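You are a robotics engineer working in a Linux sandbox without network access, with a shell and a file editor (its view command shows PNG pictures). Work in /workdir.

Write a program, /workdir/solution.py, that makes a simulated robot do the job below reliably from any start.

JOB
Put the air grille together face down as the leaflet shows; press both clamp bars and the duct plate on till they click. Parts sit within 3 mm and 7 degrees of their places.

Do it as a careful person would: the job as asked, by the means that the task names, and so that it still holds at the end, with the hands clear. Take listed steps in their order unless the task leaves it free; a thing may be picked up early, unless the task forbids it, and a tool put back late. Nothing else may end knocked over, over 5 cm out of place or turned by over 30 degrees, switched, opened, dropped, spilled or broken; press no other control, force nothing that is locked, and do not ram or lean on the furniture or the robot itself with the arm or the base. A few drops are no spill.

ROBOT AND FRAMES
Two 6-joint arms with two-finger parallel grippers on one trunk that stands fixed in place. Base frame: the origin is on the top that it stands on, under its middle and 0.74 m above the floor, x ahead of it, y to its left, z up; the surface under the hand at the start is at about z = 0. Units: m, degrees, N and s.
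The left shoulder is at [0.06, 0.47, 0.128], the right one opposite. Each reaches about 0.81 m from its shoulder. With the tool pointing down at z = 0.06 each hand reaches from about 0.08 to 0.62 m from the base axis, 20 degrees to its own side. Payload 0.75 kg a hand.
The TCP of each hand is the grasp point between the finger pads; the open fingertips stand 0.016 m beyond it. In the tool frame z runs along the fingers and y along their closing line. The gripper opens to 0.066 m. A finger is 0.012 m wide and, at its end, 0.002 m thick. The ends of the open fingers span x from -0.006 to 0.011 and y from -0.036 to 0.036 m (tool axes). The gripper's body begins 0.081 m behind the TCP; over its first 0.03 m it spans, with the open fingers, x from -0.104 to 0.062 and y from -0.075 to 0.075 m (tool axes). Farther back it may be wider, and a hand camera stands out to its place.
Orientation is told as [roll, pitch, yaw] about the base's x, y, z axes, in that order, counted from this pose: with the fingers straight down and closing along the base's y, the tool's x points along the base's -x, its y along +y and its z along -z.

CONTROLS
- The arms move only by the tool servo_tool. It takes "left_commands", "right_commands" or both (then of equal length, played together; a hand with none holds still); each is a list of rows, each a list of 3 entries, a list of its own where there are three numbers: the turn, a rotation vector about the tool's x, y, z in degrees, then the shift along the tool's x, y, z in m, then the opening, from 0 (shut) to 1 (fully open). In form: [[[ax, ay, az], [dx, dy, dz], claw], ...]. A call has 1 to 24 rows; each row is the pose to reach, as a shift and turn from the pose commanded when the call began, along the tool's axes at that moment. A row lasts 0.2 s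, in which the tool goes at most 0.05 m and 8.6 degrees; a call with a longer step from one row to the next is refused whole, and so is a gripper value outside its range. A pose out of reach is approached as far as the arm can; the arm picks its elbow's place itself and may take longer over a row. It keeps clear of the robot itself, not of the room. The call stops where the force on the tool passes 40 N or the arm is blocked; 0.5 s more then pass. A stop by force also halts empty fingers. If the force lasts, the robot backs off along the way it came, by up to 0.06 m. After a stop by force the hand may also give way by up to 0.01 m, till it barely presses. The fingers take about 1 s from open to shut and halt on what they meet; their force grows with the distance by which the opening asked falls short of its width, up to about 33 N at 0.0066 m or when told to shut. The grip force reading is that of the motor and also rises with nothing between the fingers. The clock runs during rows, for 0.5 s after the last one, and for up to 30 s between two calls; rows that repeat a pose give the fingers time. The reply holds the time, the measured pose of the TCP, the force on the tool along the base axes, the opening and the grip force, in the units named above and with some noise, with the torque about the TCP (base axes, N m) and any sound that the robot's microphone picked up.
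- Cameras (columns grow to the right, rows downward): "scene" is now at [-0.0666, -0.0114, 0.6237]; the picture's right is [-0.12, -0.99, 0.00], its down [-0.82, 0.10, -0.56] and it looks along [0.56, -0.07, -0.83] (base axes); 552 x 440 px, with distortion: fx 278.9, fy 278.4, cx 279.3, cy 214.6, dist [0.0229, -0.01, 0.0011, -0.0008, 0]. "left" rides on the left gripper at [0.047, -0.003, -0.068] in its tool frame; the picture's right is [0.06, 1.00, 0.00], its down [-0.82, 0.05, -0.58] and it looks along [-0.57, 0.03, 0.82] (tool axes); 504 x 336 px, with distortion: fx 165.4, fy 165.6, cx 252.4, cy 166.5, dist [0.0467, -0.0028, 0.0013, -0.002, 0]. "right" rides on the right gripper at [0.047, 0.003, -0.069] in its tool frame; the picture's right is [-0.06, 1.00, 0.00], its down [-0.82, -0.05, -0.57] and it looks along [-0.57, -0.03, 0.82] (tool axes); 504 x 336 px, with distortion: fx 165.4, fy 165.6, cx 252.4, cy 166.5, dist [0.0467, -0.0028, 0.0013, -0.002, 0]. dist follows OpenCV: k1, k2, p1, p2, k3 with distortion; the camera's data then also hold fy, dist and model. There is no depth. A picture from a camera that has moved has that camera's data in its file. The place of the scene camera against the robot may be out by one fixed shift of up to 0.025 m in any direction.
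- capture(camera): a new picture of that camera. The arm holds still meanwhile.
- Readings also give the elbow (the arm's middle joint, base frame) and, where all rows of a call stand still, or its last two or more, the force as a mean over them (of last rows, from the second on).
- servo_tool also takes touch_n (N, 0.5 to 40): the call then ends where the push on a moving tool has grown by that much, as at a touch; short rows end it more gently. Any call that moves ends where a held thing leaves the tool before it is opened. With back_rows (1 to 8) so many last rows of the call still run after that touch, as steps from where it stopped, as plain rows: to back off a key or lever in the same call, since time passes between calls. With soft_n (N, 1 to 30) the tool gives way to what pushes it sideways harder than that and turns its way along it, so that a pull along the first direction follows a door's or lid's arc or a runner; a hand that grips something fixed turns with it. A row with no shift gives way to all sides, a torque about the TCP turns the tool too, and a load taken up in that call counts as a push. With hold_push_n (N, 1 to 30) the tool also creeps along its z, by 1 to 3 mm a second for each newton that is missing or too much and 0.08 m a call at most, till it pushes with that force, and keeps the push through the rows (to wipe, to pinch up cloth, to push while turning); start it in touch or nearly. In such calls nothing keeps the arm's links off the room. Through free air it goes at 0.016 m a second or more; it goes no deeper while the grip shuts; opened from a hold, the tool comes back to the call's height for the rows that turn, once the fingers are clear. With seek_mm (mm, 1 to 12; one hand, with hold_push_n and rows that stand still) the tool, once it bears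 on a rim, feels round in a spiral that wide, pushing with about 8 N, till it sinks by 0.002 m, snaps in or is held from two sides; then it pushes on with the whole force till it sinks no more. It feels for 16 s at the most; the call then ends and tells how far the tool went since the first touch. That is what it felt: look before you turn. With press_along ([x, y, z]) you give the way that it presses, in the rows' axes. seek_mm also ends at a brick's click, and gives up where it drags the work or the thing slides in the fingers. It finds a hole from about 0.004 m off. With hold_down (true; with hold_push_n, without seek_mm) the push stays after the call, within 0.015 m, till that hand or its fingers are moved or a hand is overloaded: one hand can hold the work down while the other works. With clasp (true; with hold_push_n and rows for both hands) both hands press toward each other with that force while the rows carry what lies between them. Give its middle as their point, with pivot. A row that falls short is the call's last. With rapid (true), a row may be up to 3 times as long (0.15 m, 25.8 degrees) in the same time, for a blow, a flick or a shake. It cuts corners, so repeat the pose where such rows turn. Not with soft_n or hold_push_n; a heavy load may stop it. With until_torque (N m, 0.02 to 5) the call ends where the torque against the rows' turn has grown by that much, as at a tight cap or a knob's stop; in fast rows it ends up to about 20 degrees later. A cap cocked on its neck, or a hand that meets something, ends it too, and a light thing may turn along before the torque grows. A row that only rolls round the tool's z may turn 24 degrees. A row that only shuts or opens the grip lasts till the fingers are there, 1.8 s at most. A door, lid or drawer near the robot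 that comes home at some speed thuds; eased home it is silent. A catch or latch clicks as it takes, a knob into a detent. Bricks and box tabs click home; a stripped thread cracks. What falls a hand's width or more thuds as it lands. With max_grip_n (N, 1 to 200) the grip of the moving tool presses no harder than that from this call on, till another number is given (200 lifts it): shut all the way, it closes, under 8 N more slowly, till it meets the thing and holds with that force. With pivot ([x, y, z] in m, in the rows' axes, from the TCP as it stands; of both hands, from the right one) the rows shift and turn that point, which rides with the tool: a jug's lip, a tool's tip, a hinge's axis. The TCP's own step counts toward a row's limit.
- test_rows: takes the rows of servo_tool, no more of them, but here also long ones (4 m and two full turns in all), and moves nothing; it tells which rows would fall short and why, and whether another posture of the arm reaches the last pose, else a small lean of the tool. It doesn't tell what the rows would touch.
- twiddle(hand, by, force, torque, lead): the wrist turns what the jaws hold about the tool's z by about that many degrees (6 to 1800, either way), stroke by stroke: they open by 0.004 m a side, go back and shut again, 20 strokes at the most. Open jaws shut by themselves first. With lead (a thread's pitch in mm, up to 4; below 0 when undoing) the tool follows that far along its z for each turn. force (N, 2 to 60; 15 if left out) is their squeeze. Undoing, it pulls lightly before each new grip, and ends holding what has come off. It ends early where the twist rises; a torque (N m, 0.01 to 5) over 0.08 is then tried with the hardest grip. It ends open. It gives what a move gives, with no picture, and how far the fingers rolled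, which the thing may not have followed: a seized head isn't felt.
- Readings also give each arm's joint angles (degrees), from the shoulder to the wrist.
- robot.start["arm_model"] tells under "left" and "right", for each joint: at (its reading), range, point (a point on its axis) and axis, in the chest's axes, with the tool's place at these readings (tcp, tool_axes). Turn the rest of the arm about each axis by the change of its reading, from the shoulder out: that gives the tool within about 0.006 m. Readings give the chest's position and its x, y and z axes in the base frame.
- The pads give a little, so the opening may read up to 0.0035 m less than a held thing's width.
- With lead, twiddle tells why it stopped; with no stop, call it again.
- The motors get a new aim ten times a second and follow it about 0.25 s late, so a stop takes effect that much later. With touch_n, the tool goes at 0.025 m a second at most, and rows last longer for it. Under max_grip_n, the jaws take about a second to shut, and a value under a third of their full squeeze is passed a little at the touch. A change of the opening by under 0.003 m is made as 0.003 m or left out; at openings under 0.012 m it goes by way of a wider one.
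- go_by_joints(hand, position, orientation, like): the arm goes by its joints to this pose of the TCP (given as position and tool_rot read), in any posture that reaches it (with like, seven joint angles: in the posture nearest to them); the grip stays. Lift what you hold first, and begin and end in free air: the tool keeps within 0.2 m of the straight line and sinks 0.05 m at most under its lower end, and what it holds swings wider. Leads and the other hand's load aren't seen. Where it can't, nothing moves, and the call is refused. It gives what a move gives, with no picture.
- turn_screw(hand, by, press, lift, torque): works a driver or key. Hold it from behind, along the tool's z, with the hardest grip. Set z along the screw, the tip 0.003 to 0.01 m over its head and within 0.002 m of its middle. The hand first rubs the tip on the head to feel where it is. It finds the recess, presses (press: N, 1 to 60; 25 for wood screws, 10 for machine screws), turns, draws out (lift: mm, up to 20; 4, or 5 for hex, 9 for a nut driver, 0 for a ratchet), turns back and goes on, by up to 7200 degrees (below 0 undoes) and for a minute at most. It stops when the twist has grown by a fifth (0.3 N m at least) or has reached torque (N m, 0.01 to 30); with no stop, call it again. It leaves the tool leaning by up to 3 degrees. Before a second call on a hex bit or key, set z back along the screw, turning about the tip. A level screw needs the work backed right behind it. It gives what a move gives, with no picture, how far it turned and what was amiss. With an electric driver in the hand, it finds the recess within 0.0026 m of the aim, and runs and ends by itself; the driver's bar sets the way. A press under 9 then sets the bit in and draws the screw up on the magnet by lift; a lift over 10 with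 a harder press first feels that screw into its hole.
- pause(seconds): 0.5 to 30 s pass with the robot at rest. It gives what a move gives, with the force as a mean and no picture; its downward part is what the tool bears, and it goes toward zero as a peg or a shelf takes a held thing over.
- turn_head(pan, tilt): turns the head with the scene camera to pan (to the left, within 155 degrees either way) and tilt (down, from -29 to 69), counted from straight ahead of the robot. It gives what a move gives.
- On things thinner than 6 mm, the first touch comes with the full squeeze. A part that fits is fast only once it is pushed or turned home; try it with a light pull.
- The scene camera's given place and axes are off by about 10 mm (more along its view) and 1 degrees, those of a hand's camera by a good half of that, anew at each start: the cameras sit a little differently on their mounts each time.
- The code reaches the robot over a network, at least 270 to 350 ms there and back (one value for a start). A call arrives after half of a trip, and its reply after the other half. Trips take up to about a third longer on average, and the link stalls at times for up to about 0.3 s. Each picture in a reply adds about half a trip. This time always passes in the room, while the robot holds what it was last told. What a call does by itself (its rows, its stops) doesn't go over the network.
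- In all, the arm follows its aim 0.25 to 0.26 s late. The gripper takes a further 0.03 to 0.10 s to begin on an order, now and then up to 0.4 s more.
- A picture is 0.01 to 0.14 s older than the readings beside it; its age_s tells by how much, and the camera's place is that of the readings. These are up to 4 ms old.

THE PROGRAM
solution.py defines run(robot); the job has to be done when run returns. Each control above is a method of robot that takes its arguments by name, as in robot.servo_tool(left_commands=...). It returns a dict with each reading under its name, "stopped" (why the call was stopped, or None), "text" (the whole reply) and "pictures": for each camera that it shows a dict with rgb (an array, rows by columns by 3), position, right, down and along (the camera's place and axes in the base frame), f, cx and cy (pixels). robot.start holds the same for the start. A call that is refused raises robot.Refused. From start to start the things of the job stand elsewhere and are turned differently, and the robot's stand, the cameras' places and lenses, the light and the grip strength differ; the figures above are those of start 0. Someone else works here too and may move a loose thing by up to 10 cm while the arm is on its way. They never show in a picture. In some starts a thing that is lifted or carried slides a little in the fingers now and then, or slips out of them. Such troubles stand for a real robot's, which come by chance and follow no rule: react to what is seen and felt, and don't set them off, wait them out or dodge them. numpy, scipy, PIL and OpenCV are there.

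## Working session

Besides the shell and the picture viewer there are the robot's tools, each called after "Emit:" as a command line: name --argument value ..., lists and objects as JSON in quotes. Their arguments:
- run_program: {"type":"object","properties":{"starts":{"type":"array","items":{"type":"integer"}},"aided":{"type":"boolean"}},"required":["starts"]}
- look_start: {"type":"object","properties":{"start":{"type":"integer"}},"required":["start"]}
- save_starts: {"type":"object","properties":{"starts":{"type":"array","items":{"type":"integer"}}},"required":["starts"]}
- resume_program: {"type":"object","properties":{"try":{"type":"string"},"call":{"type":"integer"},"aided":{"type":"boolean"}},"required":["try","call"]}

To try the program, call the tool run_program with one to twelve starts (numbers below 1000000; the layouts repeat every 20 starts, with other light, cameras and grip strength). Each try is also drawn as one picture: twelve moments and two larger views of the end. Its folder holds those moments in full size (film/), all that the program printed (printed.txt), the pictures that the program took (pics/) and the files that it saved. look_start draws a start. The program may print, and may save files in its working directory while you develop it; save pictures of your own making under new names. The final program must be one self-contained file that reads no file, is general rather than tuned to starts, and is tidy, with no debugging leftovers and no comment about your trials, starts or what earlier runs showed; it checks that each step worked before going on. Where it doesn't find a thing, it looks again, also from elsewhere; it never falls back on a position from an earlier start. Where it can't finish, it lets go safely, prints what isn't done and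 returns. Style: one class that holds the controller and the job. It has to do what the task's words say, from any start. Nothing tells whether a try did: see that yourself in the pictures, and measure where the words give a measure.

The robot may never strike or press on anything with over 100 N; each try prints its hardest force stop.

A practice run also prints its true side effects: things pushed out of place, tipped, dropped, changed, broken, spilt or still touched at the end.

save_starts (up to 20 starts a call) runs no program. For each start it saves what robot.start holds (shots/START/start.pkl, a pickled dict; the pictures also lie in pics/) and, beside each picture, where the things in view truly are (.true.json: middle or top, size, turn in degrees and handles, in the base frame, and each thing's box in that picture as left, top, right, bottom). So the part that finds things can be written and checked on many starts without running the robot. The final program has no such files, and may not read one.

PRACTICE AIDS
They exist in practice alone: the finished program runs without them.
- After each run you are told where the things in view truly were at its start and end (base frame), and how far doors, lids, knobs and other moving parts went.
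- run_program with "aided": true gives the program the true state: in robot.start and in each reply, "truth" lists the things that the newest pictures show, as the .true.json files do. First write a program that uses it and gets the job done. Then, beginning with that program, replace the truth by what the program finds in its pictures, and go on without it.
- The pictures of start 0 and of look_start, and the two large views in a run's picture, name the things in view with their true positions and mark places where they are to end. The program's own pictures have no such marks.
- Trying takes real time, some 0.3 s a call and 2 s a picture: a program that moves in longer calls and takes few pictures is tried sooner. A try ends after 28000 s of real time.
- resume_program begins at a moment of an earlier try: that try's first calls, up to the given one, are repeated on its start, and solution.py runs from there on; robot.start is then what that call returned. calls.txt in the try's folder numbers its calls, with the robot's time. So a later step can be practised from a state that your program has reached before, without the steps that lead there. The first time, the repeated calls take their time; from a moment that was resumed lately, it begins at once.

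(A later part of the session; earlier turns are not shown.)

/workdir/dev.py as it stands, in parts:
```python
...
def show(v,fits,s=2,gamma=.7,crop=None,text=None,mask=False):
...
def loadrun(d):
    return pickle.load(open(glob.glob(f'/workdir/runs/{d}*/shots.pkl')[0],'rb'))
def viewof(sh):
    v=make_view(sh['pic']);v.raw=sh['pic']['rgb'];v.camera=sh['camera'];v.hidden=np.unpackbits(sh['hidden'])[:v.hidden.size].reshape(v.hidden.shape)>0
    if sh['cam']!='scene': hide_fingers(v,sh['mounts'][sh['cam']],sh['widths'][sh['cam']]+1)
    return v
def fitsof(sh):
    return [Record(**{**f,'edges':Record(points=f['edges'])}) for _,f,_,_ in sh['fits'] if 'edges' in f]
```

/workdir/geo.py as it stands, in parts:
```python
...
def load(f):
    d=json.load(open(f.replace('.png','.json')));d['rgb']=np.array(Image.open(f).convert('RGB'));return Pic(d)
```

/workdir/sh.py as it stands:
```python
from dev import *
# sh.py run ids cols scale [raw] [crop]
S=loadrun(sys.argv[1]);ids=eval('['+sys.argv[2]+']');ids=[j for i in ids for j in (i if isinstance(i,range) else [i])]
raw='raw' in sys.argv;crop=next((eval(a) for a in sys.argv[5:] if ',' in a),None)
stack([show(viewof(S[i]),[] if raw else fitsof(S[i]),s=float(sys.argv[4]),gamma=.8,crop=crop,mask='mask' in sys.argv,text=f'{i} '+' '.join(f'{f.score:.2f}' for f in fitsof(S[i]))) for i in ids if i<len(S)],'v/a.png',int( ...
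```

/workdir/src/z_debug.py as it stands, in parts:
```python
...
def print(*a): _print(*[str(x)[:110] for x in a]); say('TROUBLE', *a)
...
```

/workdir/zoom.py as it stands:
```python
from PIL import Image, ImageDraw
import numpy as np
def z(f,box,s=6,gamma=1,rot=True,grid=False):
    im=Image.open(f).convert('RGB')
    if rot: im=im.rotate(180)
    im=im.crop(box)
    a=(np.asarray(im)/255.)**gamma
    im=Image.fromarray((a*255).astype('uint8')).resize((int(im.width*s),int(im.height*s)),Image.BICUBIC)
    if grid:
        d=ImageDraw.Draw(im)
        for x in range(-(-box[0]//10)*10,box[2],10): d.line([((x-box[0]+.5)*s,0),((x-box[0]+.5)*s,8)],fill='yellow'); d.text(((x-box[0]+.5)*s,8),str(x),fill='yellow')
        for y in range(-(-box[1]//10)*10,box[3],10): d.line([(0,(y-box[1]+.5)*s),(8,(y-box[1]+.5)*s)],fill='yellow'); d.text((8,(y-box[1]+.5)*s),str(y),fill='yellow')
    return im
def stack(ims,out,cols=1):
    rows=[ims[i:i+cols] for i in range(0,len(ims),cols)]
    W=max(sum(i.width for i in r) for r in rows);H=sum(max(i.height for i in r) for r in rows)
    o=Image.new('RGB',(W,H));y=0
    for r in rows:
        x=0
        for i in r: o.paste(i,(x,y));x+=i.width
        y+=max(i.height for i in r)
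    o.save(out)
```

```bash
cd /workdir; sed -n 53,112p runs/016_start1/dev.txt | cut -c1-220; echo ......; sed -n 338,368p runs/016_start1/dev.txt | cut -c1-220
```

```text
PLAN slat 1 lean 10 at [242.  287.1   9.    0.    0.   85. ] to [ 367.2  -19.1 -177.5]
  look 16 left #52 t=129.9 real=121
   search slat 12 sc 0.89 seen 254 d [0.2 0.2 0.1 0.  0.1 0.1] []
PLAN slat 1 lean 10 at [241.8 287.3   9.1   0.    0.   85.1] to [ 367.2  -19.1 -177.5]
  look 17 left #54 t=132.8 real=122
   search slat 6 sc 0.80 seen 277 d [ 0.5 -0.2  1.4  0.4 -0.2  0.1] []
  grip 0 -> 1.9 #58 29.0
  look 18 left #61 t=147.9 real=128
   search frame 12 sc 0.61 seen 1086 d [ 0.  -0.1  0.2  0.  -0.   0.1] []
   held sc 0.51 seen 70 d [ 1.2  0.4 -0.1 -0.2 -0.1  0.7] spr [0.2 0.8 0.4] [0.22, 0.36, 0.19, 0.37, 0.51, 0.49, 0.2, 0.41, 0.38, 0.5, 0.52, 0.22, 0.47, 0.19, 0.22, 0.21, 0.51, 0.2, 0.23, 0.19, 0.29, 0.19, 0.22, 0.22, 0.
   MEASURE [-11.2  -2.2  55.   -0.6  -0.3   0.9] truth [-12.   -2.3  54. ] yaw 0 tilt 0 F [-0.6, -0.2, -1.3]
  look 19 left #66 t=156.2 real=133
   search frame 5 sc 0.66 seen 1103 d [-0.3  0.3 -0.4  0.   0.4 -0.1] []
   held sc 0.56 seen 60 d [-0.1  0.2 -0.  -0.1  0.3 -0.2] spr [0.2 0.8 0.5] 
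   MEASURE [-0.4  1.2 43.9  0.   0.7 -0.2] truth [-0.9  1.1 43. ] yaw -1 tilt 0 F [3.2, -6.9, 0.1]
  look 20 left #72 t=165.2 real=138
   search frame 5 sc 0.66 seen 1118 d [0.1 0.1 0.1 0.  0.4 0.1] []
   held sc 0.58 seen 60 d [ 0.5  0.  -0.  -0.  -1.2  0.1] spr [0.2 0.8 0.3] 
   MEASURE [ 0.6  1.3 43.   0.2 -1.2 -0.2] truth [-0.9  1.1 42. ] yaw -1 tilt 1 F [3.7, -6.3, 0.6]
  look 21 left #75 t=169.1 real=140
   search frame 5 sc 0.66 seen 1072 d [-0.1  0.   0.7 -0.   0.4 -0.1] []
   held sc 0.54 seen 59 d [-0.3 -0.   0.  -0.   0.8 -0.1] spr [0.4 0.8 0.8] 
   MEASURE [-1.   0.5 43.3  0.1  0.8  0.2] truth [-1.9  0.2 42. ] yaw -1 tilt 1 F [2.6, -5.8, 0.8]
  look 22 left #81 t=177.9 real=146
   search frame 5 sc 0.65 seen 1148 d [-0.   0.2 -0.6  0.   0.4  0. ] []
   held sc 0.56 seen 67 d [ 0.   0.  -0.   0.  -0.1  0. ] spr [0.2 0.8 0.3] 
   MEASURE [ 0.9 -1.1 44.1 -0.2 -0.4 -0. ] truth [ 0.  -0.9 43. ] yaw -1 tilt 1 F [-1.8, 4.9, -1.5]
  look 23 left #83 t=180.5 real=148
   search frame 5 sc 0.61 seen 1104 d [-0.  -0.3 -0.4 -0.1  0.4 -0. ] []
   held sc 0.35 seen 67 d [ 0.  0.  0. -0. -0. -0.] spr [0.2 0.8 0.3] 
TROUBLE slat: the slat has slid in the fingers
  grip 9 -> 9.6 #90 0.1
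PLAN slat 1 lean 10 at [242.  287.7  10.5   0.5   0.1  85.2] to [ 366.9  -18.8 -177.5]
  look 24 left #94 t=201.4 real=159
   search slat 12 sc 0.84 seen 253 d [-2.4 -1.9  7.4  0.1  0.  -1.1] []
PLAN slat 1 lean 10 at [243.7 285.2  17.8   0.    0.   84.1] to [ 366.9  -18.8 -177.5]
  look 25 left #96 t=204.1 real=160
   search slat 6 sc 0.77 seen 276 d [ 0.2 -0.1  0.7  0.3 -0.4  0. ] [0.23]
  grip 0 -> 1.9 #100 29.3
  look 26 left #103 t=218.7 real=167
   search frame 12 sc 0.60 seen 1122 d [ 0.3 -0.2 -0.1 -0.   0.1 -0. ] []
   held sc 0.59 seen 75 d [-0.6  0.8 -2.1 -0.3  6.1  0.3] spr [0.3 0.8 1. ] [0.22, 0.35, 0.21, 0.36, 0.52, 0.51, 0.25, 0.48, 0.34, 0.25, 0.59, 0.3, 0.56, 0.23, 0.22, 0.22, 0.14, 0.2, 0.2, 0.23, 0.33, 0.2, 0.24, 0.17, 0.3
   MEASURE [-11.2  -0.7  55.1  -0.6   5.5   0.3] truth [-9.9 -0.4 56. ] yaw 0 tilt 1 F [-5.0, 6.4, -2.2]
  look 27 left #105 t=221.7 real=170
   search frame 5 sc 0.60 seen 1249 d [-0.1 -0.2  0.8 -0.  -0.   0. ] []
   held sc 0.60 seen 71 d [-0.3 -0.2  0.1  0.1 -0.2 -0.3] spr [0.3 0.8 0.9] 
   MEASURE [-0.5 -0.2 43.   0.  -0.5 -0.5] truth [ 0.1  0.  44. ] yaw -1 tilt 6 F [0.8, -1.6, -0.1]
  look 28 left #107 t=224.3 real=172
   search frame 5 sc 0.57 seen 1228 d [ 0.   0.3 -0.4 -0.   0.1 -0. ] []
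   held sc 0.59 seen 72 d [-0. -0.  0.  0. -0.  0.] spr [0.3 0.8 0.9] 
   MEASURE [ 0.5 -1.6 33.5 -0.3 -0.2  0.1] truth [ 1. -2. 35.] yaw 0 tilt 6 F [-2.6, 5.0, -1.8]
  look 29 left #111 t=230.6 real=176
   search frame 5 sc 0.51 seen 969 d [-0.2  0.5  0.1 -0.4  0.3 -0.1] []
   held sc 0.35 seen 70 d [ 0.  0.  0. -0. -0. -0.] spr [0.7 0.8 1. ] 
TROUBLE slat: the slat has slid in the fingers
  grip 9 -> 9.6 #120 0.0
PLAN slat 1 lean 10 at [243.9 285.4  18.5   0.5  -0.1  84.1] to [ 367.   -18.4 -177.5]
  look 30 left #124 t=254.6 real=186
   search slat 12 sc 0.85 seen 253 d [ 0.2 -0.8 -0.4  0.  -0.  -0.9] []
PLAN slat 1 lean 10 at [244.6 285.5  18.1   0.    0.   83.2] to [ 367.   -18.4 -177.5]
......
PLAN clamp bar 8 lean 10 at [452.8 137.3   9.    0.    0.   -4. ] to [417.3  21.8 -87.2]
  look 86 left #331 t=628.1 real=386
   search clamp bar 20 sc 0.91 seen 263 d [ 11.8   2.  -10.7   0.1  -0.1  -0.8] [0.7]
PLAN clamp bar 8 lean 10 at [464.8 138.5  -1.7   0.    0.   -4.8] to [417.3  21.8 -87.2]
  look 87 left #333 t=630.9 real=388
   search clamp bar 6 sc 0.70 seen 306 d [-0.1  0.8  1.1  0.1  0.2  0.3] []
  grip 0 -> 10.7 #339 29.4
  look 88 left #342 t=648.1 real=396
   search frame 12 sc 0.71 seen 1383 d [-0.4 -0.5  0.5  0.2 -0.2  0.1] []
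   held sc 0.80 seen 172 d [-1.7  0.6 -0.2  0.3 -1.   0.1] spr [2.1 0.7 0.5] [0.58, 0.8, 0.59, 0.65]
   MEASURE [ 7.5  0.9 35.9 -0.4 -0.4  0. ] truth [ 7.7  0.7 38. ] yaw 0 tilt 179 F [-2.6, 3.0, -0.8]
  look 89 left #348 t=657.3 real=401
   search frame 5 sc 0.71 seen 1316 d [-0.1  0.4  0.2  0.2 -0.2 -0. ] []
   held sc 0.84 seen 180 d [0.1 0.1 0.5 0.4 0.4 0.1] spr [0.7 0.6 0.3] 
   MEASURE [ 1.   0.6 24.4  0.4  0.2  0.4] truth [ 0.6  0.  26. ] yaw 0 tilt 179 F [2.9, -3.2, 0.1]
  look 90 left #351 t=661.3 real=404
   search frame 5 sc 0.69 seen 1269 d [ 0.1 -0.5  0.1  0.2 -0.   0. ] []
   held sc 0.81 seen 180 d [ 0.  -0.1  0.  -0.   0.1 -0. ] spr [0.7 0.6 0.3] 
   MEASURE [ 0.   0.3 25.3  0.2  0.1 -0.1] truth [ 0.6  0.  27. ] yaw 0 tilt 179 F [0.4, -1.0, 0.2]
  look 91 left #353 t=664.1 real=406
   search frame 5 sc 0.68 seen 1123 d [-0.1  0.6  0.   0.2  0.  -0.1] []
   held sc 0.85 seen 181 d [-0.1  0.1 -0.5  0.   0.1 -0. ] spr [0.7 0.5 0.3] 
   MEASURE [ 0.2 -0.7 14.7 -0.1  0.2 -0.1] truth [ 0.6 -1.  17. ] yaw 0 tilt 179 F [-1.2, 1.0, -0.3]
  look 92 left #355 t=666.9 real=408
   search frame 5 sc 0.66 seen 949 d [0.  0.2 0.3 0.2 0.2 0. ] []
   held sc 0.84 seen 171 d [ 0.1 -0.   0.1 -0.1 -1.7 -0.1] spr [0.7 0.6 0.4] 
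   MEASURE [ 0.5  0.5 -1.1  0.2 -1.6 -0.2] truth [0.6 0.  1. ] yaw 0 tilt 179 F [4.4, -4.7, -0.1]
  grip 20 -> 20.0 #356 0.0
  grip 0 -> 10.7 #359 29.4
  pressed [ 3.8 -6.3 -6.2] [-1.2, 1.1, 4.2]
TROUBLE clamp bar: the clamp bar did not click
```

```bash
cd /workdir; sed -n 301,337p runs/016_start1/dev.txt | grep look; python sh.py 016_start1/ "78,79,86,87" 2 2 raw 2>&1 | tail -3; python - <<'E'
import json,glob
for s in range(20):
    f=glob.glob(f'/workdir/shots/{s}/pics/*scene*.true.json')[0]
    d=json.load(open(f))
    L=d if isinstance(d,list) else d.get('things',d)
    print(s,[(t['name'][-6:],[round(x*1000) for x in t['centre']],t['yaw'],t['tilt']) for t in L if 'bar' in t['name']])
E
```

```text
  look 78 left #294 t=558.5 real=348
  look 79 left #296 t=561.4 real=349
  look 80 left #302 t=573.0 real=354
  look 81 left #308 t=582.3 real=359
  look 82 left #311 t=586.3 real=362
  look 83 left #313 t=589.0 real=364
  look 84 left #315 t=591.9 real=366
  look 85 left #329 t=621.7 real=383
    return pickle.load(open(glob.glob(f'/workdir/runs/{d}*/shots.pkl')[0],'rb'))
                            ~~~~~~~~~~~~~~~~~~~~~~~~~~~~~~~~~~~~~~~~~~^^^
IndexError: list index out of range
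0 [('mp bar', [427, 270, 14], 0.0, 0), ('mp bar', [459, 270, 14], 0.0, 0)]
1 [('mp bar', [420, 270, 14], -5.0, 0), ('mp bar', [468, 136, 5], -95.0, 180)]
2 [('mp bar', [370, 283, 14], 4.0, 0), ('mp bar', [402, 285, 14], 4.0, 0)]
3 [('mp bar', [427, 270, 14], 0.0, 0), ('mp bar', [459, 270, 14], 0.0, 0)]
4 [('mp bar', [368, 241, 14], 1.0, 0), ('mp bar', [400, 241, 14], 1.0, 0)]
5 [('mp bar', [373, 221, 14], 1.0, 0), ('mp bar', [405, 222, 14], 1.0, 0)]
6 [('mp bar', [422, 224, 14], 2.0, 0), ('mp bar', [454, 225, 14], 2.0, 0)]
7 [('mp bar', [427, 320, 14], 0.0, 0), ('mp bar', [459, 320, 14], 0.0, 0)]
8 [('mp bar', [368, 249, 14], -7.0, 0), ('mp bar', [427, 311, 14], -12.0, 0)]
9 [('mp bar', [315, 275, 14], 5.0, 0), ('mp bar', [422, 200, 14], 161.0, 0)]
10 [('mp bar', [375, 176, 14], 179.0, 0), ('mp bar', [452, 121, 14], -14.0, 0)]
11 [('mp bar', [422, 269, 14], 0.0, 0), ('mp bar', [454, 269, 14], 0.0, 0)]
12 [('mp bar', [423, 256, 14], -7.0, 0), ('mp bar', [454, 235, 14], -3.0, 0)]
13 [('mp bar', [427, 270, 14], 0.0, 0), ('mp bar', [459, 270, 14], 0.0, 0)]
14 [('mp bar', [427, 270, 14], 0.0, 0), ('mp bar', [456, 257, 14], 0.0, 0)]
15 [('mp bar', [422, 270, 14], 0.0, 0), ('mp bar', [454, 270, 14], 0.0, 0)]
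16 [('mp bar', [419, 293, 14], 5.0, 0), ('mp bar', [451, 296, 14], 5.0, 0)]
17 [('mp bar', [420, 377, 14], 2.0, 0), ('mp bar', [452, 378, 14], 2.0, 0)]
18 [('mp bar', [427, 220, 14], 0.0, 0), ('mp bar', [459, 220, 14], 0.0, 0)]
19 [('mp bar', [425, 303, 14], 1.0, 0), ('mp bar', [457, 304, 14], 1.0, 0)]
```

```bash
cd /workdir; sed -i "s#runs/{d}\*/shots.pkl')\[0\]#runs/{d}/shots.pkl')[0]#" dev.py; python sh.py 016_start1 "78,79,86,87" 2 2 raw 2>&1 | tail -3
```

```text
(no output)
```

View /workdir/v/a.png

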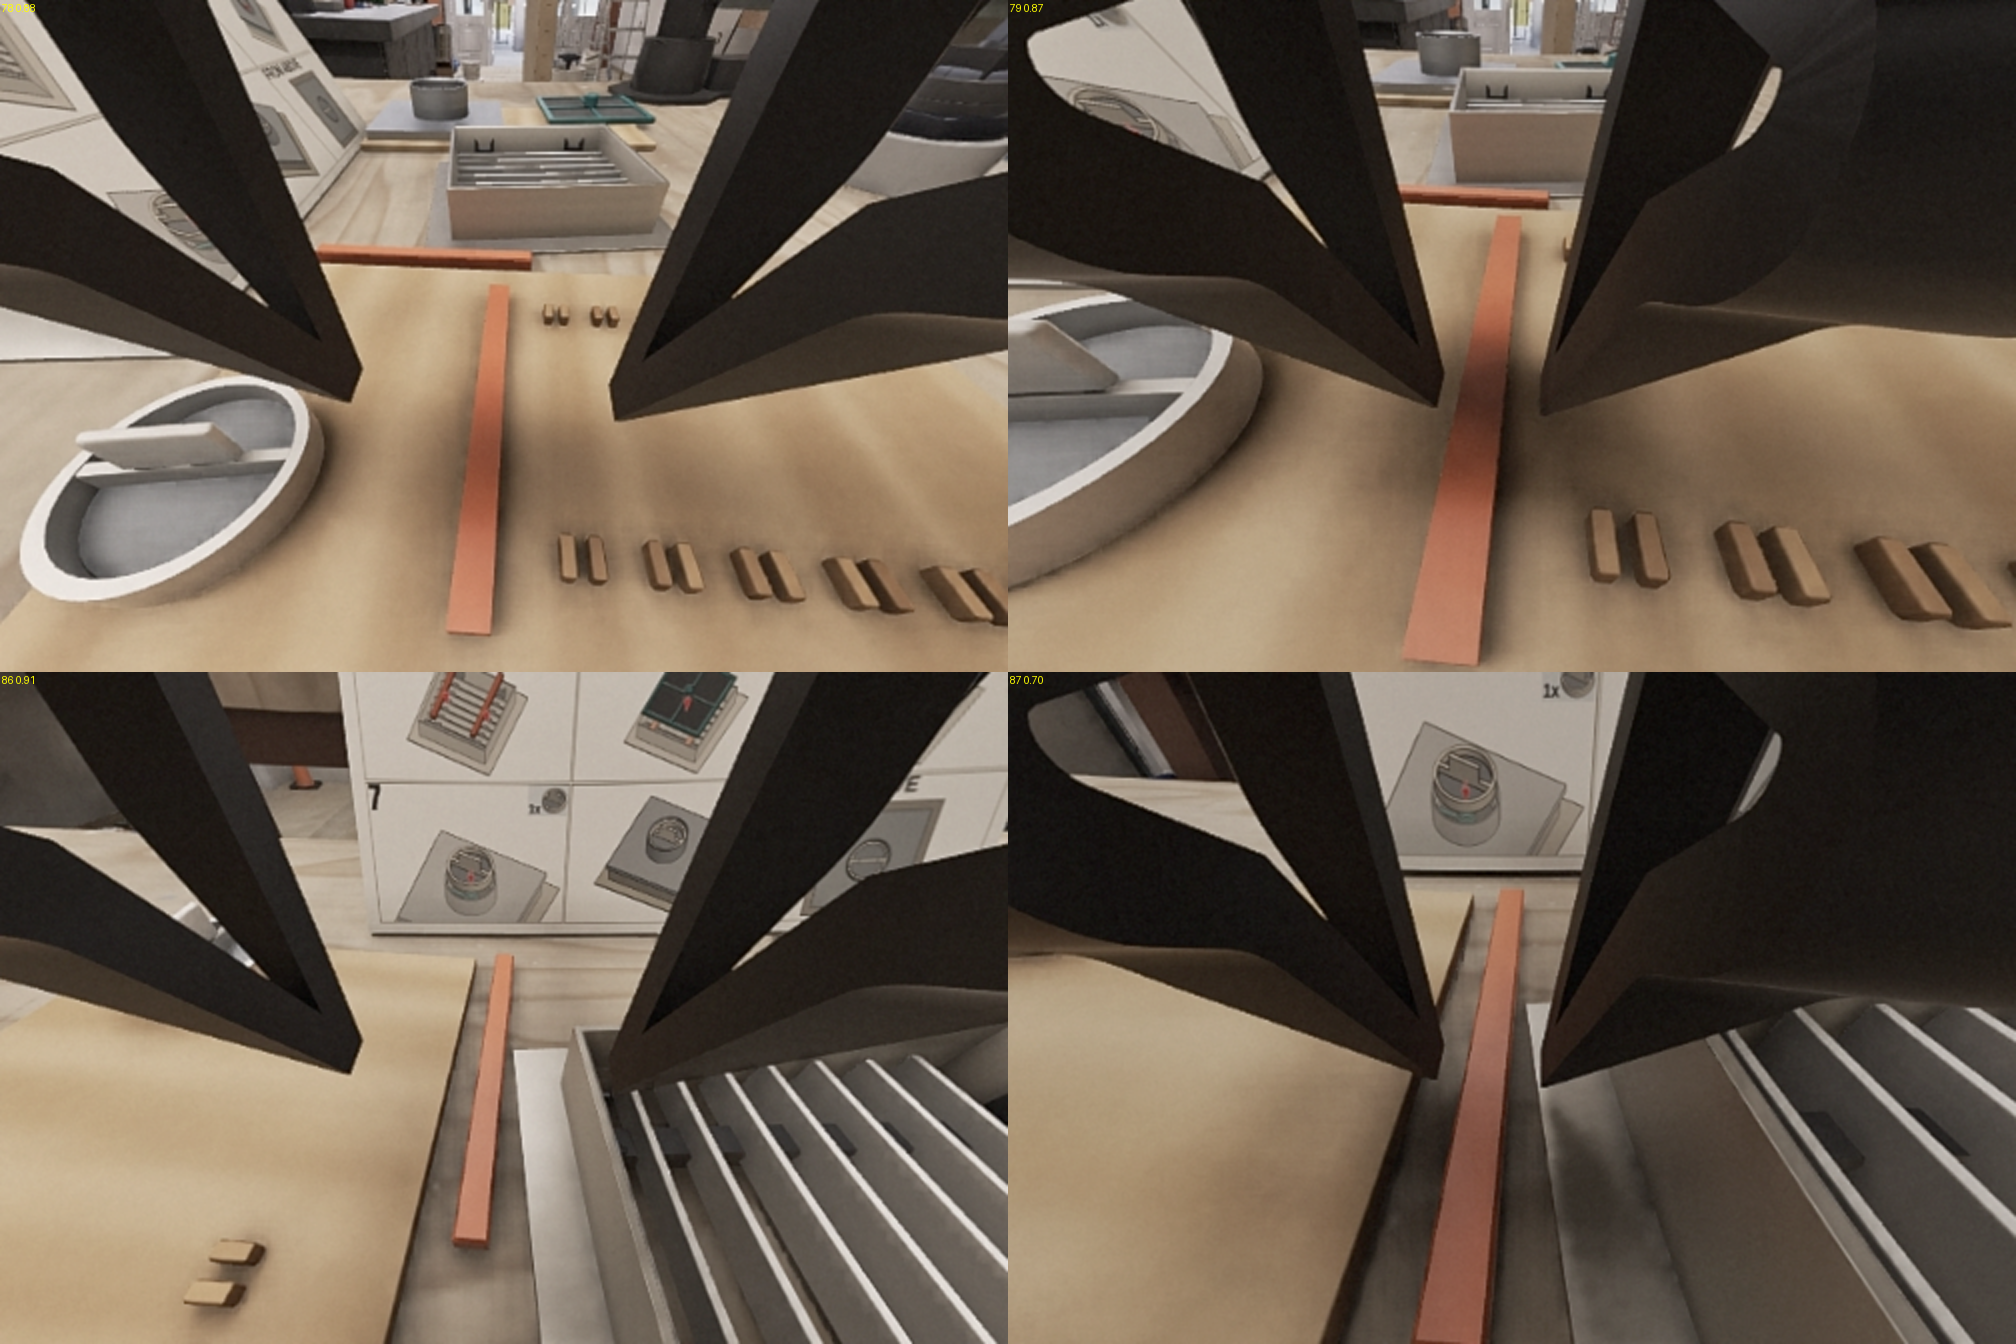

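```bash
cd /workdir; cat > u1.py <<'E'
from dev import *
S=loadrun('016_start1')
ims=[]
def z(i,crop,s): 
    v=viewof(S[i]); return show(v,[],s=s,gamma=.8,crop=crop,text=str(i))
def c(x0,y0,x1,y1): return (504-x1,336-y1,504-x0,336-y0)
ims=[z(86,c(215,265,260,300),10),z(86,c(230,130,275,165),10),z(78,c(215,115,275,150),10),z(78,c(205,295,265,330),10)]
for i in (80,88): ims.append(z(i,c(200,0,330,110),4))
stack(ims,'v/a.png',3)
E
python u1.py; ls runs/016_start1/; ls runs/016_start1/film | head -20
```

```text
calls.txt
dev.txt
film
film.png
pics
printed.txt
shots.pkl
solution.py
00_0s.png
01_54s.png
02_86s.png
03_129s.png
04_184s.png
05_258s.png
06_322s.png
07_444s.png
08_612s.png
09_800s.png
10_890s.png
11_951s.png
```

View /workdir/v/a.png

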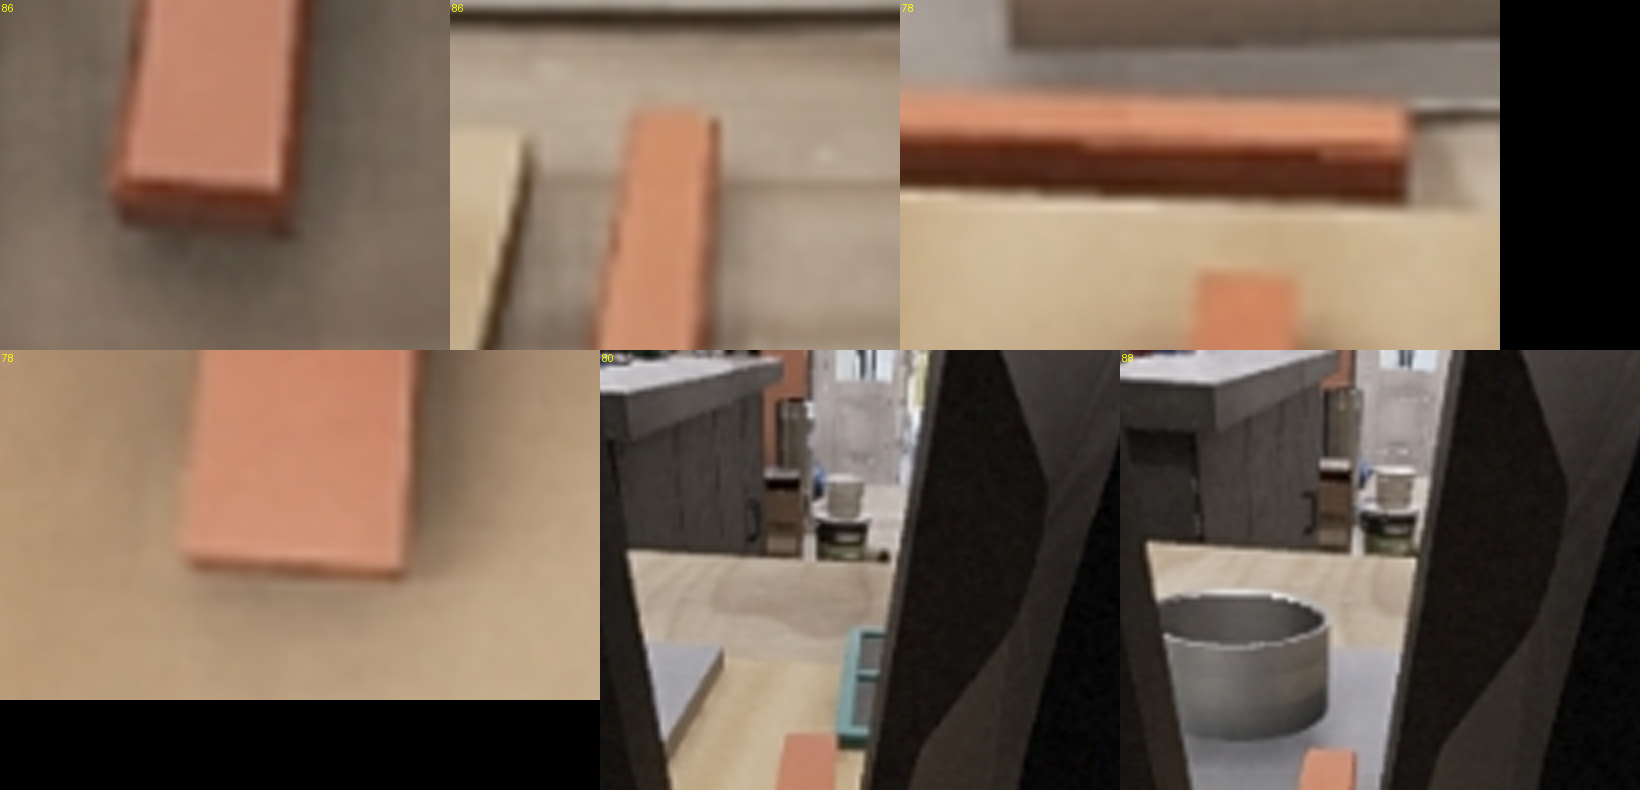

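```bash
cd /workdir; for s in 6 10 18; do echo "== $s"; grep -n -E "PLAN (frame|duct|clamp)|TROUBLE|END|!!|pressed" runs/016_start$s/dev.txt | cut -c1-170; done; sed -n 24,45p runs/016_start6/dev.txt | cut -c1-200
```

```text
== 6
27:PLAN frame 0 lean 0 at [377.5 -35.9   0.6   0.   -0.1   8.5] to [366.9 -36.1 -15.1]
30:TROUBLE slat: the frame is not where it was
33:TROUBLE slat: the frame is not where it was
36:TROUBLE slat: the frame is not where it was
39:TROUBLE slat: the frame is not where it was
51:TROUBLE <run_path>.Trouble: a slat could not be fitted
55:END 0
== 10
56:TROUBLE slat: the slat did not go in
263:PLAN clamp bar 7 lean 15 at [452.6 117.5   9.    0.    0.   74.3] to [285.5 -85.2 175.8]
266:PLAN clamp bar 7 lean 15 at [451.3 119.    5.9   0.    0.   75.8] to [285.5 -85.2 175.8]
288:  #291 servo_tool !! None ['heard: snap'] {'hold_push_n': 22}
289:  pressed [ 1.7 -4.3 -1.2] [-3.2, 9.8, 5.4]
295:PLAN clamp bar 8 lean 10 at [374.4 172.4   9.    0.    0.   88.4] to [294.8  10.2 175.6]
298:PLAN clamp bar 8 lean 10 at [374.7 174.2   6.2   0.    0.   88.9] to [294.8  10.2 175.6]
320:  #323 servo_tool !! None ['heard: snap'] {'hold_push_n': 22}
321:  pressed [ 2.2 -4.7 -1.6] [-1.6, 2.1, 3.9]
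356:PLAN duct plate 10 lean 0 at [ 435.6 -290.2    9.     0.     0.    -1. ] to [292.9 -46.7  -4.5]
359:PLAN duct plate 10 lean 0 at [ 433.6 -287.8    9.1    0.9    0.    -0.9] to [292.9 -46.7  -4.5]
387:TROUBLE duct plate: the duct plate did not go in
391:PLAN duct plate 10 lean 0 at [ 433.5 -288.     8.6    0.8    0.1   -0.8] to [293.3 -54.1  -3.1]
394:PLAN duct plate 10 lean 0 at [ 434.  -287.1    9.1    0.9   -0.1   -1.6] to [293.3 -54.1  -3.1]
422:TROUBLE duct plate: the duct plate did not go in
426:PLAN duct plate 10 lean 0 at [ 433.9 -287.1    8.7    0.8    0.1   -1.6] to [293.4 -58.6  -2.1]
429:PLAN duct plate 10 lean 0 at [ 432.7 -287.1    9.     0.8    0.1   -2.3] to [293.4 -58.6  -2.1]
457:TROUBLE duct plate: the duct plate did not go in
461:PLAN duct plate 10 lean 0 at [ 432.7 -287.4    9.     0.7    0.1   -2.3] to [293.9 -62.6  -0.8]
464:PLAN duct plate 10 lean 0 at [ 431.6 -286.9    9.3    0.8    0.1   -3.3] to [293.9 -62.6  -0.8]
492:TROUBLE duct plate: the duct plate did not go in
505:TROUBLE <run_path>.Trouble: a duct plate could not be fitted
509:END 10
== 18
222:PLAN clamp bar 7 lean 25 at [440.7 213.    9.    0.    0.   91.6] to [324.  -95.4 172. ]
225:PLAN clamp bar 7 lean 25 at [461.  218.6  10.2   0.    0.   90. ] to [324.  -95.4 172. ]
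247:  pressed [-0.1 -8.3 -6.3] [-1.5, 3.5, 6.1]
248:TROUBLE clamp bar: the clamp bar did not click
250:PLAN clamp bar 7 lean 25 at [460.4 218.9   9.7  -0.    0.1  89.7] to [324.9 -94.7 172.4]
253:PLAN clamp bar 7 lean 25 at [462.1 235.9   9.3   0.    0.   89.6] to [324.9 -94.7 172.4]
285:TROUBLE clamp bar: the clamp bar did not go in
287:PLAN clamp bar 7 lean 20 at [462.  236.4  10.2   0.2  -0.1  89.8] to [323.6 -93.3 170.2]
290:PLAN clamp bar 7 lean 20 at [461.7 230.5   8.4   0.    0.   89.9] to [323.6 -93.3 170.2]
312:  #327 servo_tool !! None ['heard: snap'] {'hold_push_n': 18}
313:  pressed [ 2.2 -4.9 -3.4] [-2.2, 8.1, 5.3]
319:PLAN clamp bar 8 lean 10 at [405.2 210.8   9.    0.    0.   92.2] to [342.1   2.6 169.4]
322:PLAN clamp bar 8 lean 10 at [428.9 218.2   9.6   0.    0.   89.9] to [342.1   2.6 169.4]
352:  #367 servo_tool !! None ['heard: snap'] {'hold_push_n': 22}
353:  pressed [ 2.  -3.3 -1.6] [-2.4, 5.6, 4.0]
388:PLAN duct plate 10 lean 0 at [ 497.6 -300.7    9.     0.     0.     0.8] to [334.7 -52.2 -10.9]
391:PLAN duct plate 10 lean 0 at [ 484.2 -300.1   13.1   -0.1    0.    -0.7] to [334.7 -52.2 -10.9]
415:  #430 servo_tool !! None ['heard: snap'] {'hold_push_n': 26}
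416:  pressed [ 2.1  2.  -1.8] [-0.9, -1.2, 2.3]
447:END 12
offsets left [ 0.6 -0.2  0.2 -0.2 -1.2 -4.9] mount [-4.   2.8 -3.  -0.2  0.1 -0.2]
  look 9 right #25 t=82.0 real=92
   search frame 9 sc 0.57 seen 1670 d [ 0.6  0.1  0.6  0.  -0.1 -1.4] []
PLAN frame 0 lean 0 at [377.5 -35.9   0.6   0.   -0.1   8.5] to [366.9 -36.1 -15.1]
  look 10 right #27 t=86.9 real=95
   search frame 6 sc 0.08 seen 1336 d [ 0.5  0.  -2.6 -0.1  0.1 -0.8] []
TROUBLE slat: the frame is not where it was
  look 11 right #33 t=97.4 real=100
   search frame 9 sc 0.14 seen 1697 d [ 1.1 -1.1  2.5  0.1 -0.1  1.1] []
TROUBLE slat: the frame is not where it was
  look 12 right #37 t=102.7 real=103
   search frame 9 sc 0.14 seen 1693 d [ 1.3 -1.3  2.4  0.1 -0.1  1.1] []
TROUBLE slat: the frame is not where it was
  look 13 right #41 t=108.1 real=105
   search frame 9 sc 0.14 seen 1693 d [ 1.4 -1.3  2.1  0.1 -0.   1.1] []
TROUBLE slat: the frame is not where it was
Traceback (most recent call last):
  File "solution.py", line 1210, in run
    try: job = Debug(Spy(robot)); job.run()
                                  ~~~~~~~^^
  File "solution.py", line 1125, in run
    self.fit(kind, seat)
```

```bash
cd /workdir; python sh.py 016_start6 "9,10,11" 3 1.3; cp v/a.png v/b.png; sed -n 20,28p runs/016_start6/calls.txt | cut -c1-200; sed -n 356,388p runs/016_start10/dev.txt | cut -c1-200; sed -n 222,286p runs/016_start18/dev.txt | grep -v -E "look|search frame" | cut -c1-200
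```

```text
20 68.0 s capture
21 72.5 s servo_tool
22 72.9 s capture
23 77.5 s servo_tool
24 82.0 s servo_tool
25 82.3 s capture
26 86.9 s servo_tool
27 87.2 s capture
28 88.8 s go_by_joints
PLAN duct plate 10 lean 0 at [ 435.6 -290.2    9.     0.     0.    -1. ] to [292.9 -46.7  -4.5]
  look 90 right #355 t=693.9 real=433
   search duct plate 20 sc 0.79 seen 659 d [-2.   2.4  0.1  0.9  0.   0.1] []
PLAN duct plate 10 lean 0 at [ 433.6 -287.8    9.1    0.9    0.    -0.9] to [292.9 -46.7  -4.5]
  look 91 right #357 t=697.6 real=437
   search duct plate 6 sc 0.73 seen 633 d [-0.1 -0.2 -0.5 -0.1  0.1  0.1] []
  grip 0 -> 2.8 #359 31.9
  look 92 left #362 t=708.0 real=442
   search frame 9 sc 0.58 seen 549 d [-3.8 -3.6 -8.8 -0.4  0.3  0. ] []
   search duct plate 15 sc 0.60 seen 365 d [-2.7  1.5 -0.7 -0.5  0.7 -1.1] []
   MEASURE [-8.   3.7 33.3 -1.   1.5 -0.8] truth [-4.  -0.3 25. ] yaw -1 tilt 1 F [-1.3, -4.0, -3.1]
  look 93 left #368 t=719.9 real=455
   search frame 9 sc 0.78 seen 244 d [-2.3 -0.6 -0.7 -0.2  0.2  0.3] []
   search duct plate 15 sc 0.67 seen 332 d [ 0.5 -0.8 -1.   0.2  0.2  0.2] [0.29]
   MEASURE [-3.8  3.2 11.5  0.1  0.3 -0. ] truth [ 0.1 -1.   3. ] yaw 0 tilt 1 F [-1.7, -1.8, -2.3]
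  look 94 left #374 t=731.3 real=467
   search frame 9 sc 0.79 seen 241 d [-1.9 -0.6 -0.8 -0.3  0.2  0.3] []
   search duct plate 15 sc 0.67 seen 332 d [-0.3  0.7  0.9  0.  -0.   0. ] []
   MEASURE [-4.6  3.8 11.7  0.   0.3 -0.1] truth [ 0. -0.  2.] yaw 0 tilt 1 F [-0.2, 0.8, -3.1]
  look 95 left #380 t=742.8 real=478
   search frame 9 sc 0.78 seen 239 d [-2.1 -0.6 -1.7 -0.2  0.2  0.3] []
   search duct plate 15 sc 0.68 seen 332 d [ 0.  -0.5 -0.5  0.  -0.1  0. ] []
   MEASURE [-4.6  4.6 13.   0.2  0.1 -0. ] truth [ 0.1 -1.   2. ] yaw 0 tilt 1 F [0.8, 3.0, -0.2]
  look 96 left #386 t=754.0 real=490
   search frame 9 sc 0.78 seen 237 d [-2.8 -0.4 -1.4 -0.2  0.2  0.5] []
   search duct plate 15 sc 0.67 seen 327 d [ 0.2  0.1  0.1 -0.3  0.3  0.2] []
   MEASURE [-5.   5.7 13.9 -0.1  0.7  0. ] truth [ 0.1 -1.   1. ] yaw 0 tilt 0 F [-2.0, -0.4, -0.4]
  look 97 left #389 t=761.1 real=497
   search frame 9 sc 0.78 seen 237 d [-0.7 -0.9 -1.8 -0.2  0.2  0. ] []
   search duct plate 15 sc 0.65 seen 328 d [-0.2 -1.4  0.8 -1.7  0.7 -0.4] []
   MEASURE [-5.5  6.6 15.3 -0.1  0.5 -0.1] truth [ 0. -0.  1.] yaw 0 tilt 0 F [-2.3, -1.7, 9.4]
TROUBLE duct plate: the duct plate did not go in
  grip 16 -> 16.0 #401 0.1
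PLAN clamp bar 7 lean 25 at [440.7 213.    9.    0.    0.   91.6] to [324.  -95.4 172. ]
   search clamp bar 20 sc 0.80 seen 240 d [  5.  -20.5   1.2  -0.1   0.1  -1.6] [0.75]
PLAN clamp bar 7 lean 25 at [461.  218.6  10.2   0.    0.   90. ] to [324.  -95.4 172. ]
   search clamp bar 6 sc 0.73 seen 266 d [ 0.3  0.6 -0.5  0.   0.  -0.3] []
  grip 0 -> 10.8 #215 32.6
   held sc 0.64 seen 152 d [ 4.8 -0.1 -1.4 -0.1  1.4 -0.2] spr [0.3 0.7 0.3] [0.48, 0.64, 0.47, 0.62]
   MEASURE [-5.6  1.6 38.5 -0.2  0.9 -0.2] truth [-10.3   2.1  40. ] yaw 0 tilt 1 F [3.0, -13.3, 0.5]
   held sc 0.51 seen 155 d [-0.4 -0.1  0.8 -0.1 -0.2  0.5] spr [0.3 0.6 0.2] 
   MEASURE [-0.1 -0.6 25.3  0.1 -0.3  0.2] truth [-5.  -0.2 26. ] yaw 0 tilt 1 F [0.5, 0.6, -1.2]
   held sc 0.46 seen 152 d [ 0.7 -0.3 -0.6 -0.  -0.5  0.4] spr [0.3 0.6 0.3] 
   MEASURE [ 0.2 -0.  18.6  0.1 -0.3  0.6] truth [-5.1  0.8 20. ] yaw 0 tilt 0 F [0.8, -2.5, 1.5]
   held sc 0.56 seen 137 d [-0.3  0.2  0.2  0.4  0.9  0.4] spr [0.7 0.5 0.4] 
   MEASURE [-0.4  1.3  4.4  1.2  1.5  0.3] truth [-5.3  1.8  9. ] yaw 0 tilt 8 F [1.7, -9.8, 4.3]
  grip 20 -> 19.8 #228 0.0
  grip 0 -> 10.8 #230 33.1
  pressed [-0.1 -8.3 -6.3] [-1.5, 3.5, 6.1]
TROUBLE clamp bar: the clamp bar did not click
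  grip 20 -> 20.4 #249 0.1
PLAN clamp bar 7 lean 25 at [460.4 218.9   9.7  -0.    0.1  89.7] to [324.9 -94.7 172.4]
   search clamp bar 20 sc 0.84 seen 247 d [17.  -1.6 -0.4  0.1 -0.  -0.1] [0.65]
PLAN clamp bar 7 lean 25 at [462.1 235.9   9.3   0.    0.   89.6] to [324.9 -94.7 172.4]
   search clamp bar 6 sc 0.76 seen 253 d [ 0.6  0.1  0.9  0.1 -0.1  0.1] []
  grip 0 -> 10.8 #258 33.2
   held sc 0.62 seen 147 d [ 3.9  0.2 -1.5 -0.2  1.2 -0.3] spr [0.3 0.7 0.3] [0.5, 0.62, 0.46, 0.5]
   MEASURE [-4.6  0.6 44.4 -0.7  0.5  1.6] truth [-8.9  0.2 46. ] yaw 2 tilt 1 F [-3.2, 12.8, -0.8]
   held sc 0.52 seen 143 d [ 0.6 -0.5  0.  -0.1 -0.8  0.6] spr [0.3 0.6 0.2] 
   MEASURE [ 2.3 -0.4 22.6  0.1 -1.1  0.7] truth [-2.6 -0.7 23. ] yaw 1 tilt 1 F [-0.4, 2.6, -0.9]
   held sc 0.56 seen 149 d [-0.7  0.4  0.2  0.1  0.4 -0.2] spr [0.3 0.6 0.2] 
   MEASURE [-1.1  0.4 21.6  0.1  0.5 -0.4] truth [-4.7 -0.1 20. ] yaw 0 tilt 0 F [2.8, -11.7, 0.7]
   held sc 0.53 seen 151 d [-0.2  0.   0.  -0.2 -0.   0.1] spr [0.3 0.6 0.2] 
   MEASURE [ 0.3  1.  24.8  0.1 -0.2  0.1] truth [-3.9  1.1 24. ] yaw 0 tilt 1 F [1.4, -5.7, 1.1]
   held sc 0.54 seen 154 d [ 0.5 -0.1 -0.3 -0.  -0.8  0.1] spr [0.3 0.6 0.2] 
   MEASURE [ 1.4 -0.8 22.1 -0.2 -1.1  0.2] truth [-2.6 -0.7 21. ] yaw 0 tilt 1 F [1.0, -3.1, -0.9]
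   held sc 0.55 seen 151 d [-0.2 -0.   0.6  0.1  1.1  0.1] spr [0.3 0.6 0.2] 
   MEASURE [ 0.5 -0.7 20.2  0.2  1.  -0.1] truth [-3.6 -0.9 19. ] yaw 0 tilt 1 F [-2.1, 8.0, 0.0]
   held sc 0.62 seen 140 d [ 0.  -0.1 -0.8  0.3  0.7  0.4] spr [0.7 0.5 0.4] 
   MEASURE [ 0.6 -0.   5.9  0.5  0.8  0.5] truth [-4.7 -0.1  9. ] yaw 0 tilt 8 F [-0.5, 1.8, 3.4]
TROUBLE clamp bar: the clamp bar did not go in
  grip 20 -> 19.8 #299 0.0
```

View /workdir/v/b.png

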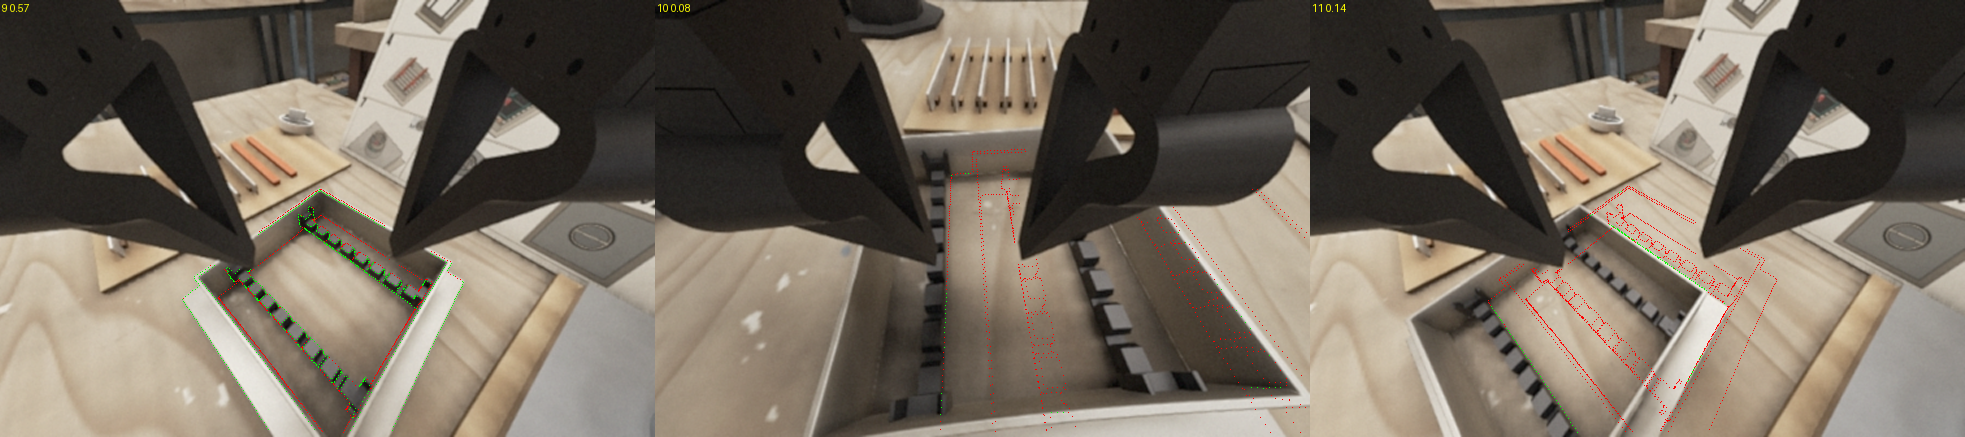

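```bash
cd /workdir; sed -n 222,250p runs/016_start18/dev.txt | grep look; cat > u2.py <<'E'
from dev import *
ims=[]
for r,ids in (('016_start10',(89,92,93)),('016_start18',(57,58,59))):
    S=loadrun(r)
    for i in ids: ims.append(show(viewof(S[i]),fitsof(S[i]),s=2,gamma=.8,crop=(90,0,420,336),text=f'{r} {i}'))
stack(ims,'v/a.png',3)
E
python u2.py
```

```text
  look 58 left #209 t=411.8 real=270
  look 59 left #211 t=414.8 real=271
  look 60 left #219 t=431.3 real=277
  look 61 left #223 t=437.9 real=281
  look 62 left #225 t=440.7 real=283
  look 63 left #227 t=444.0 real=285
```

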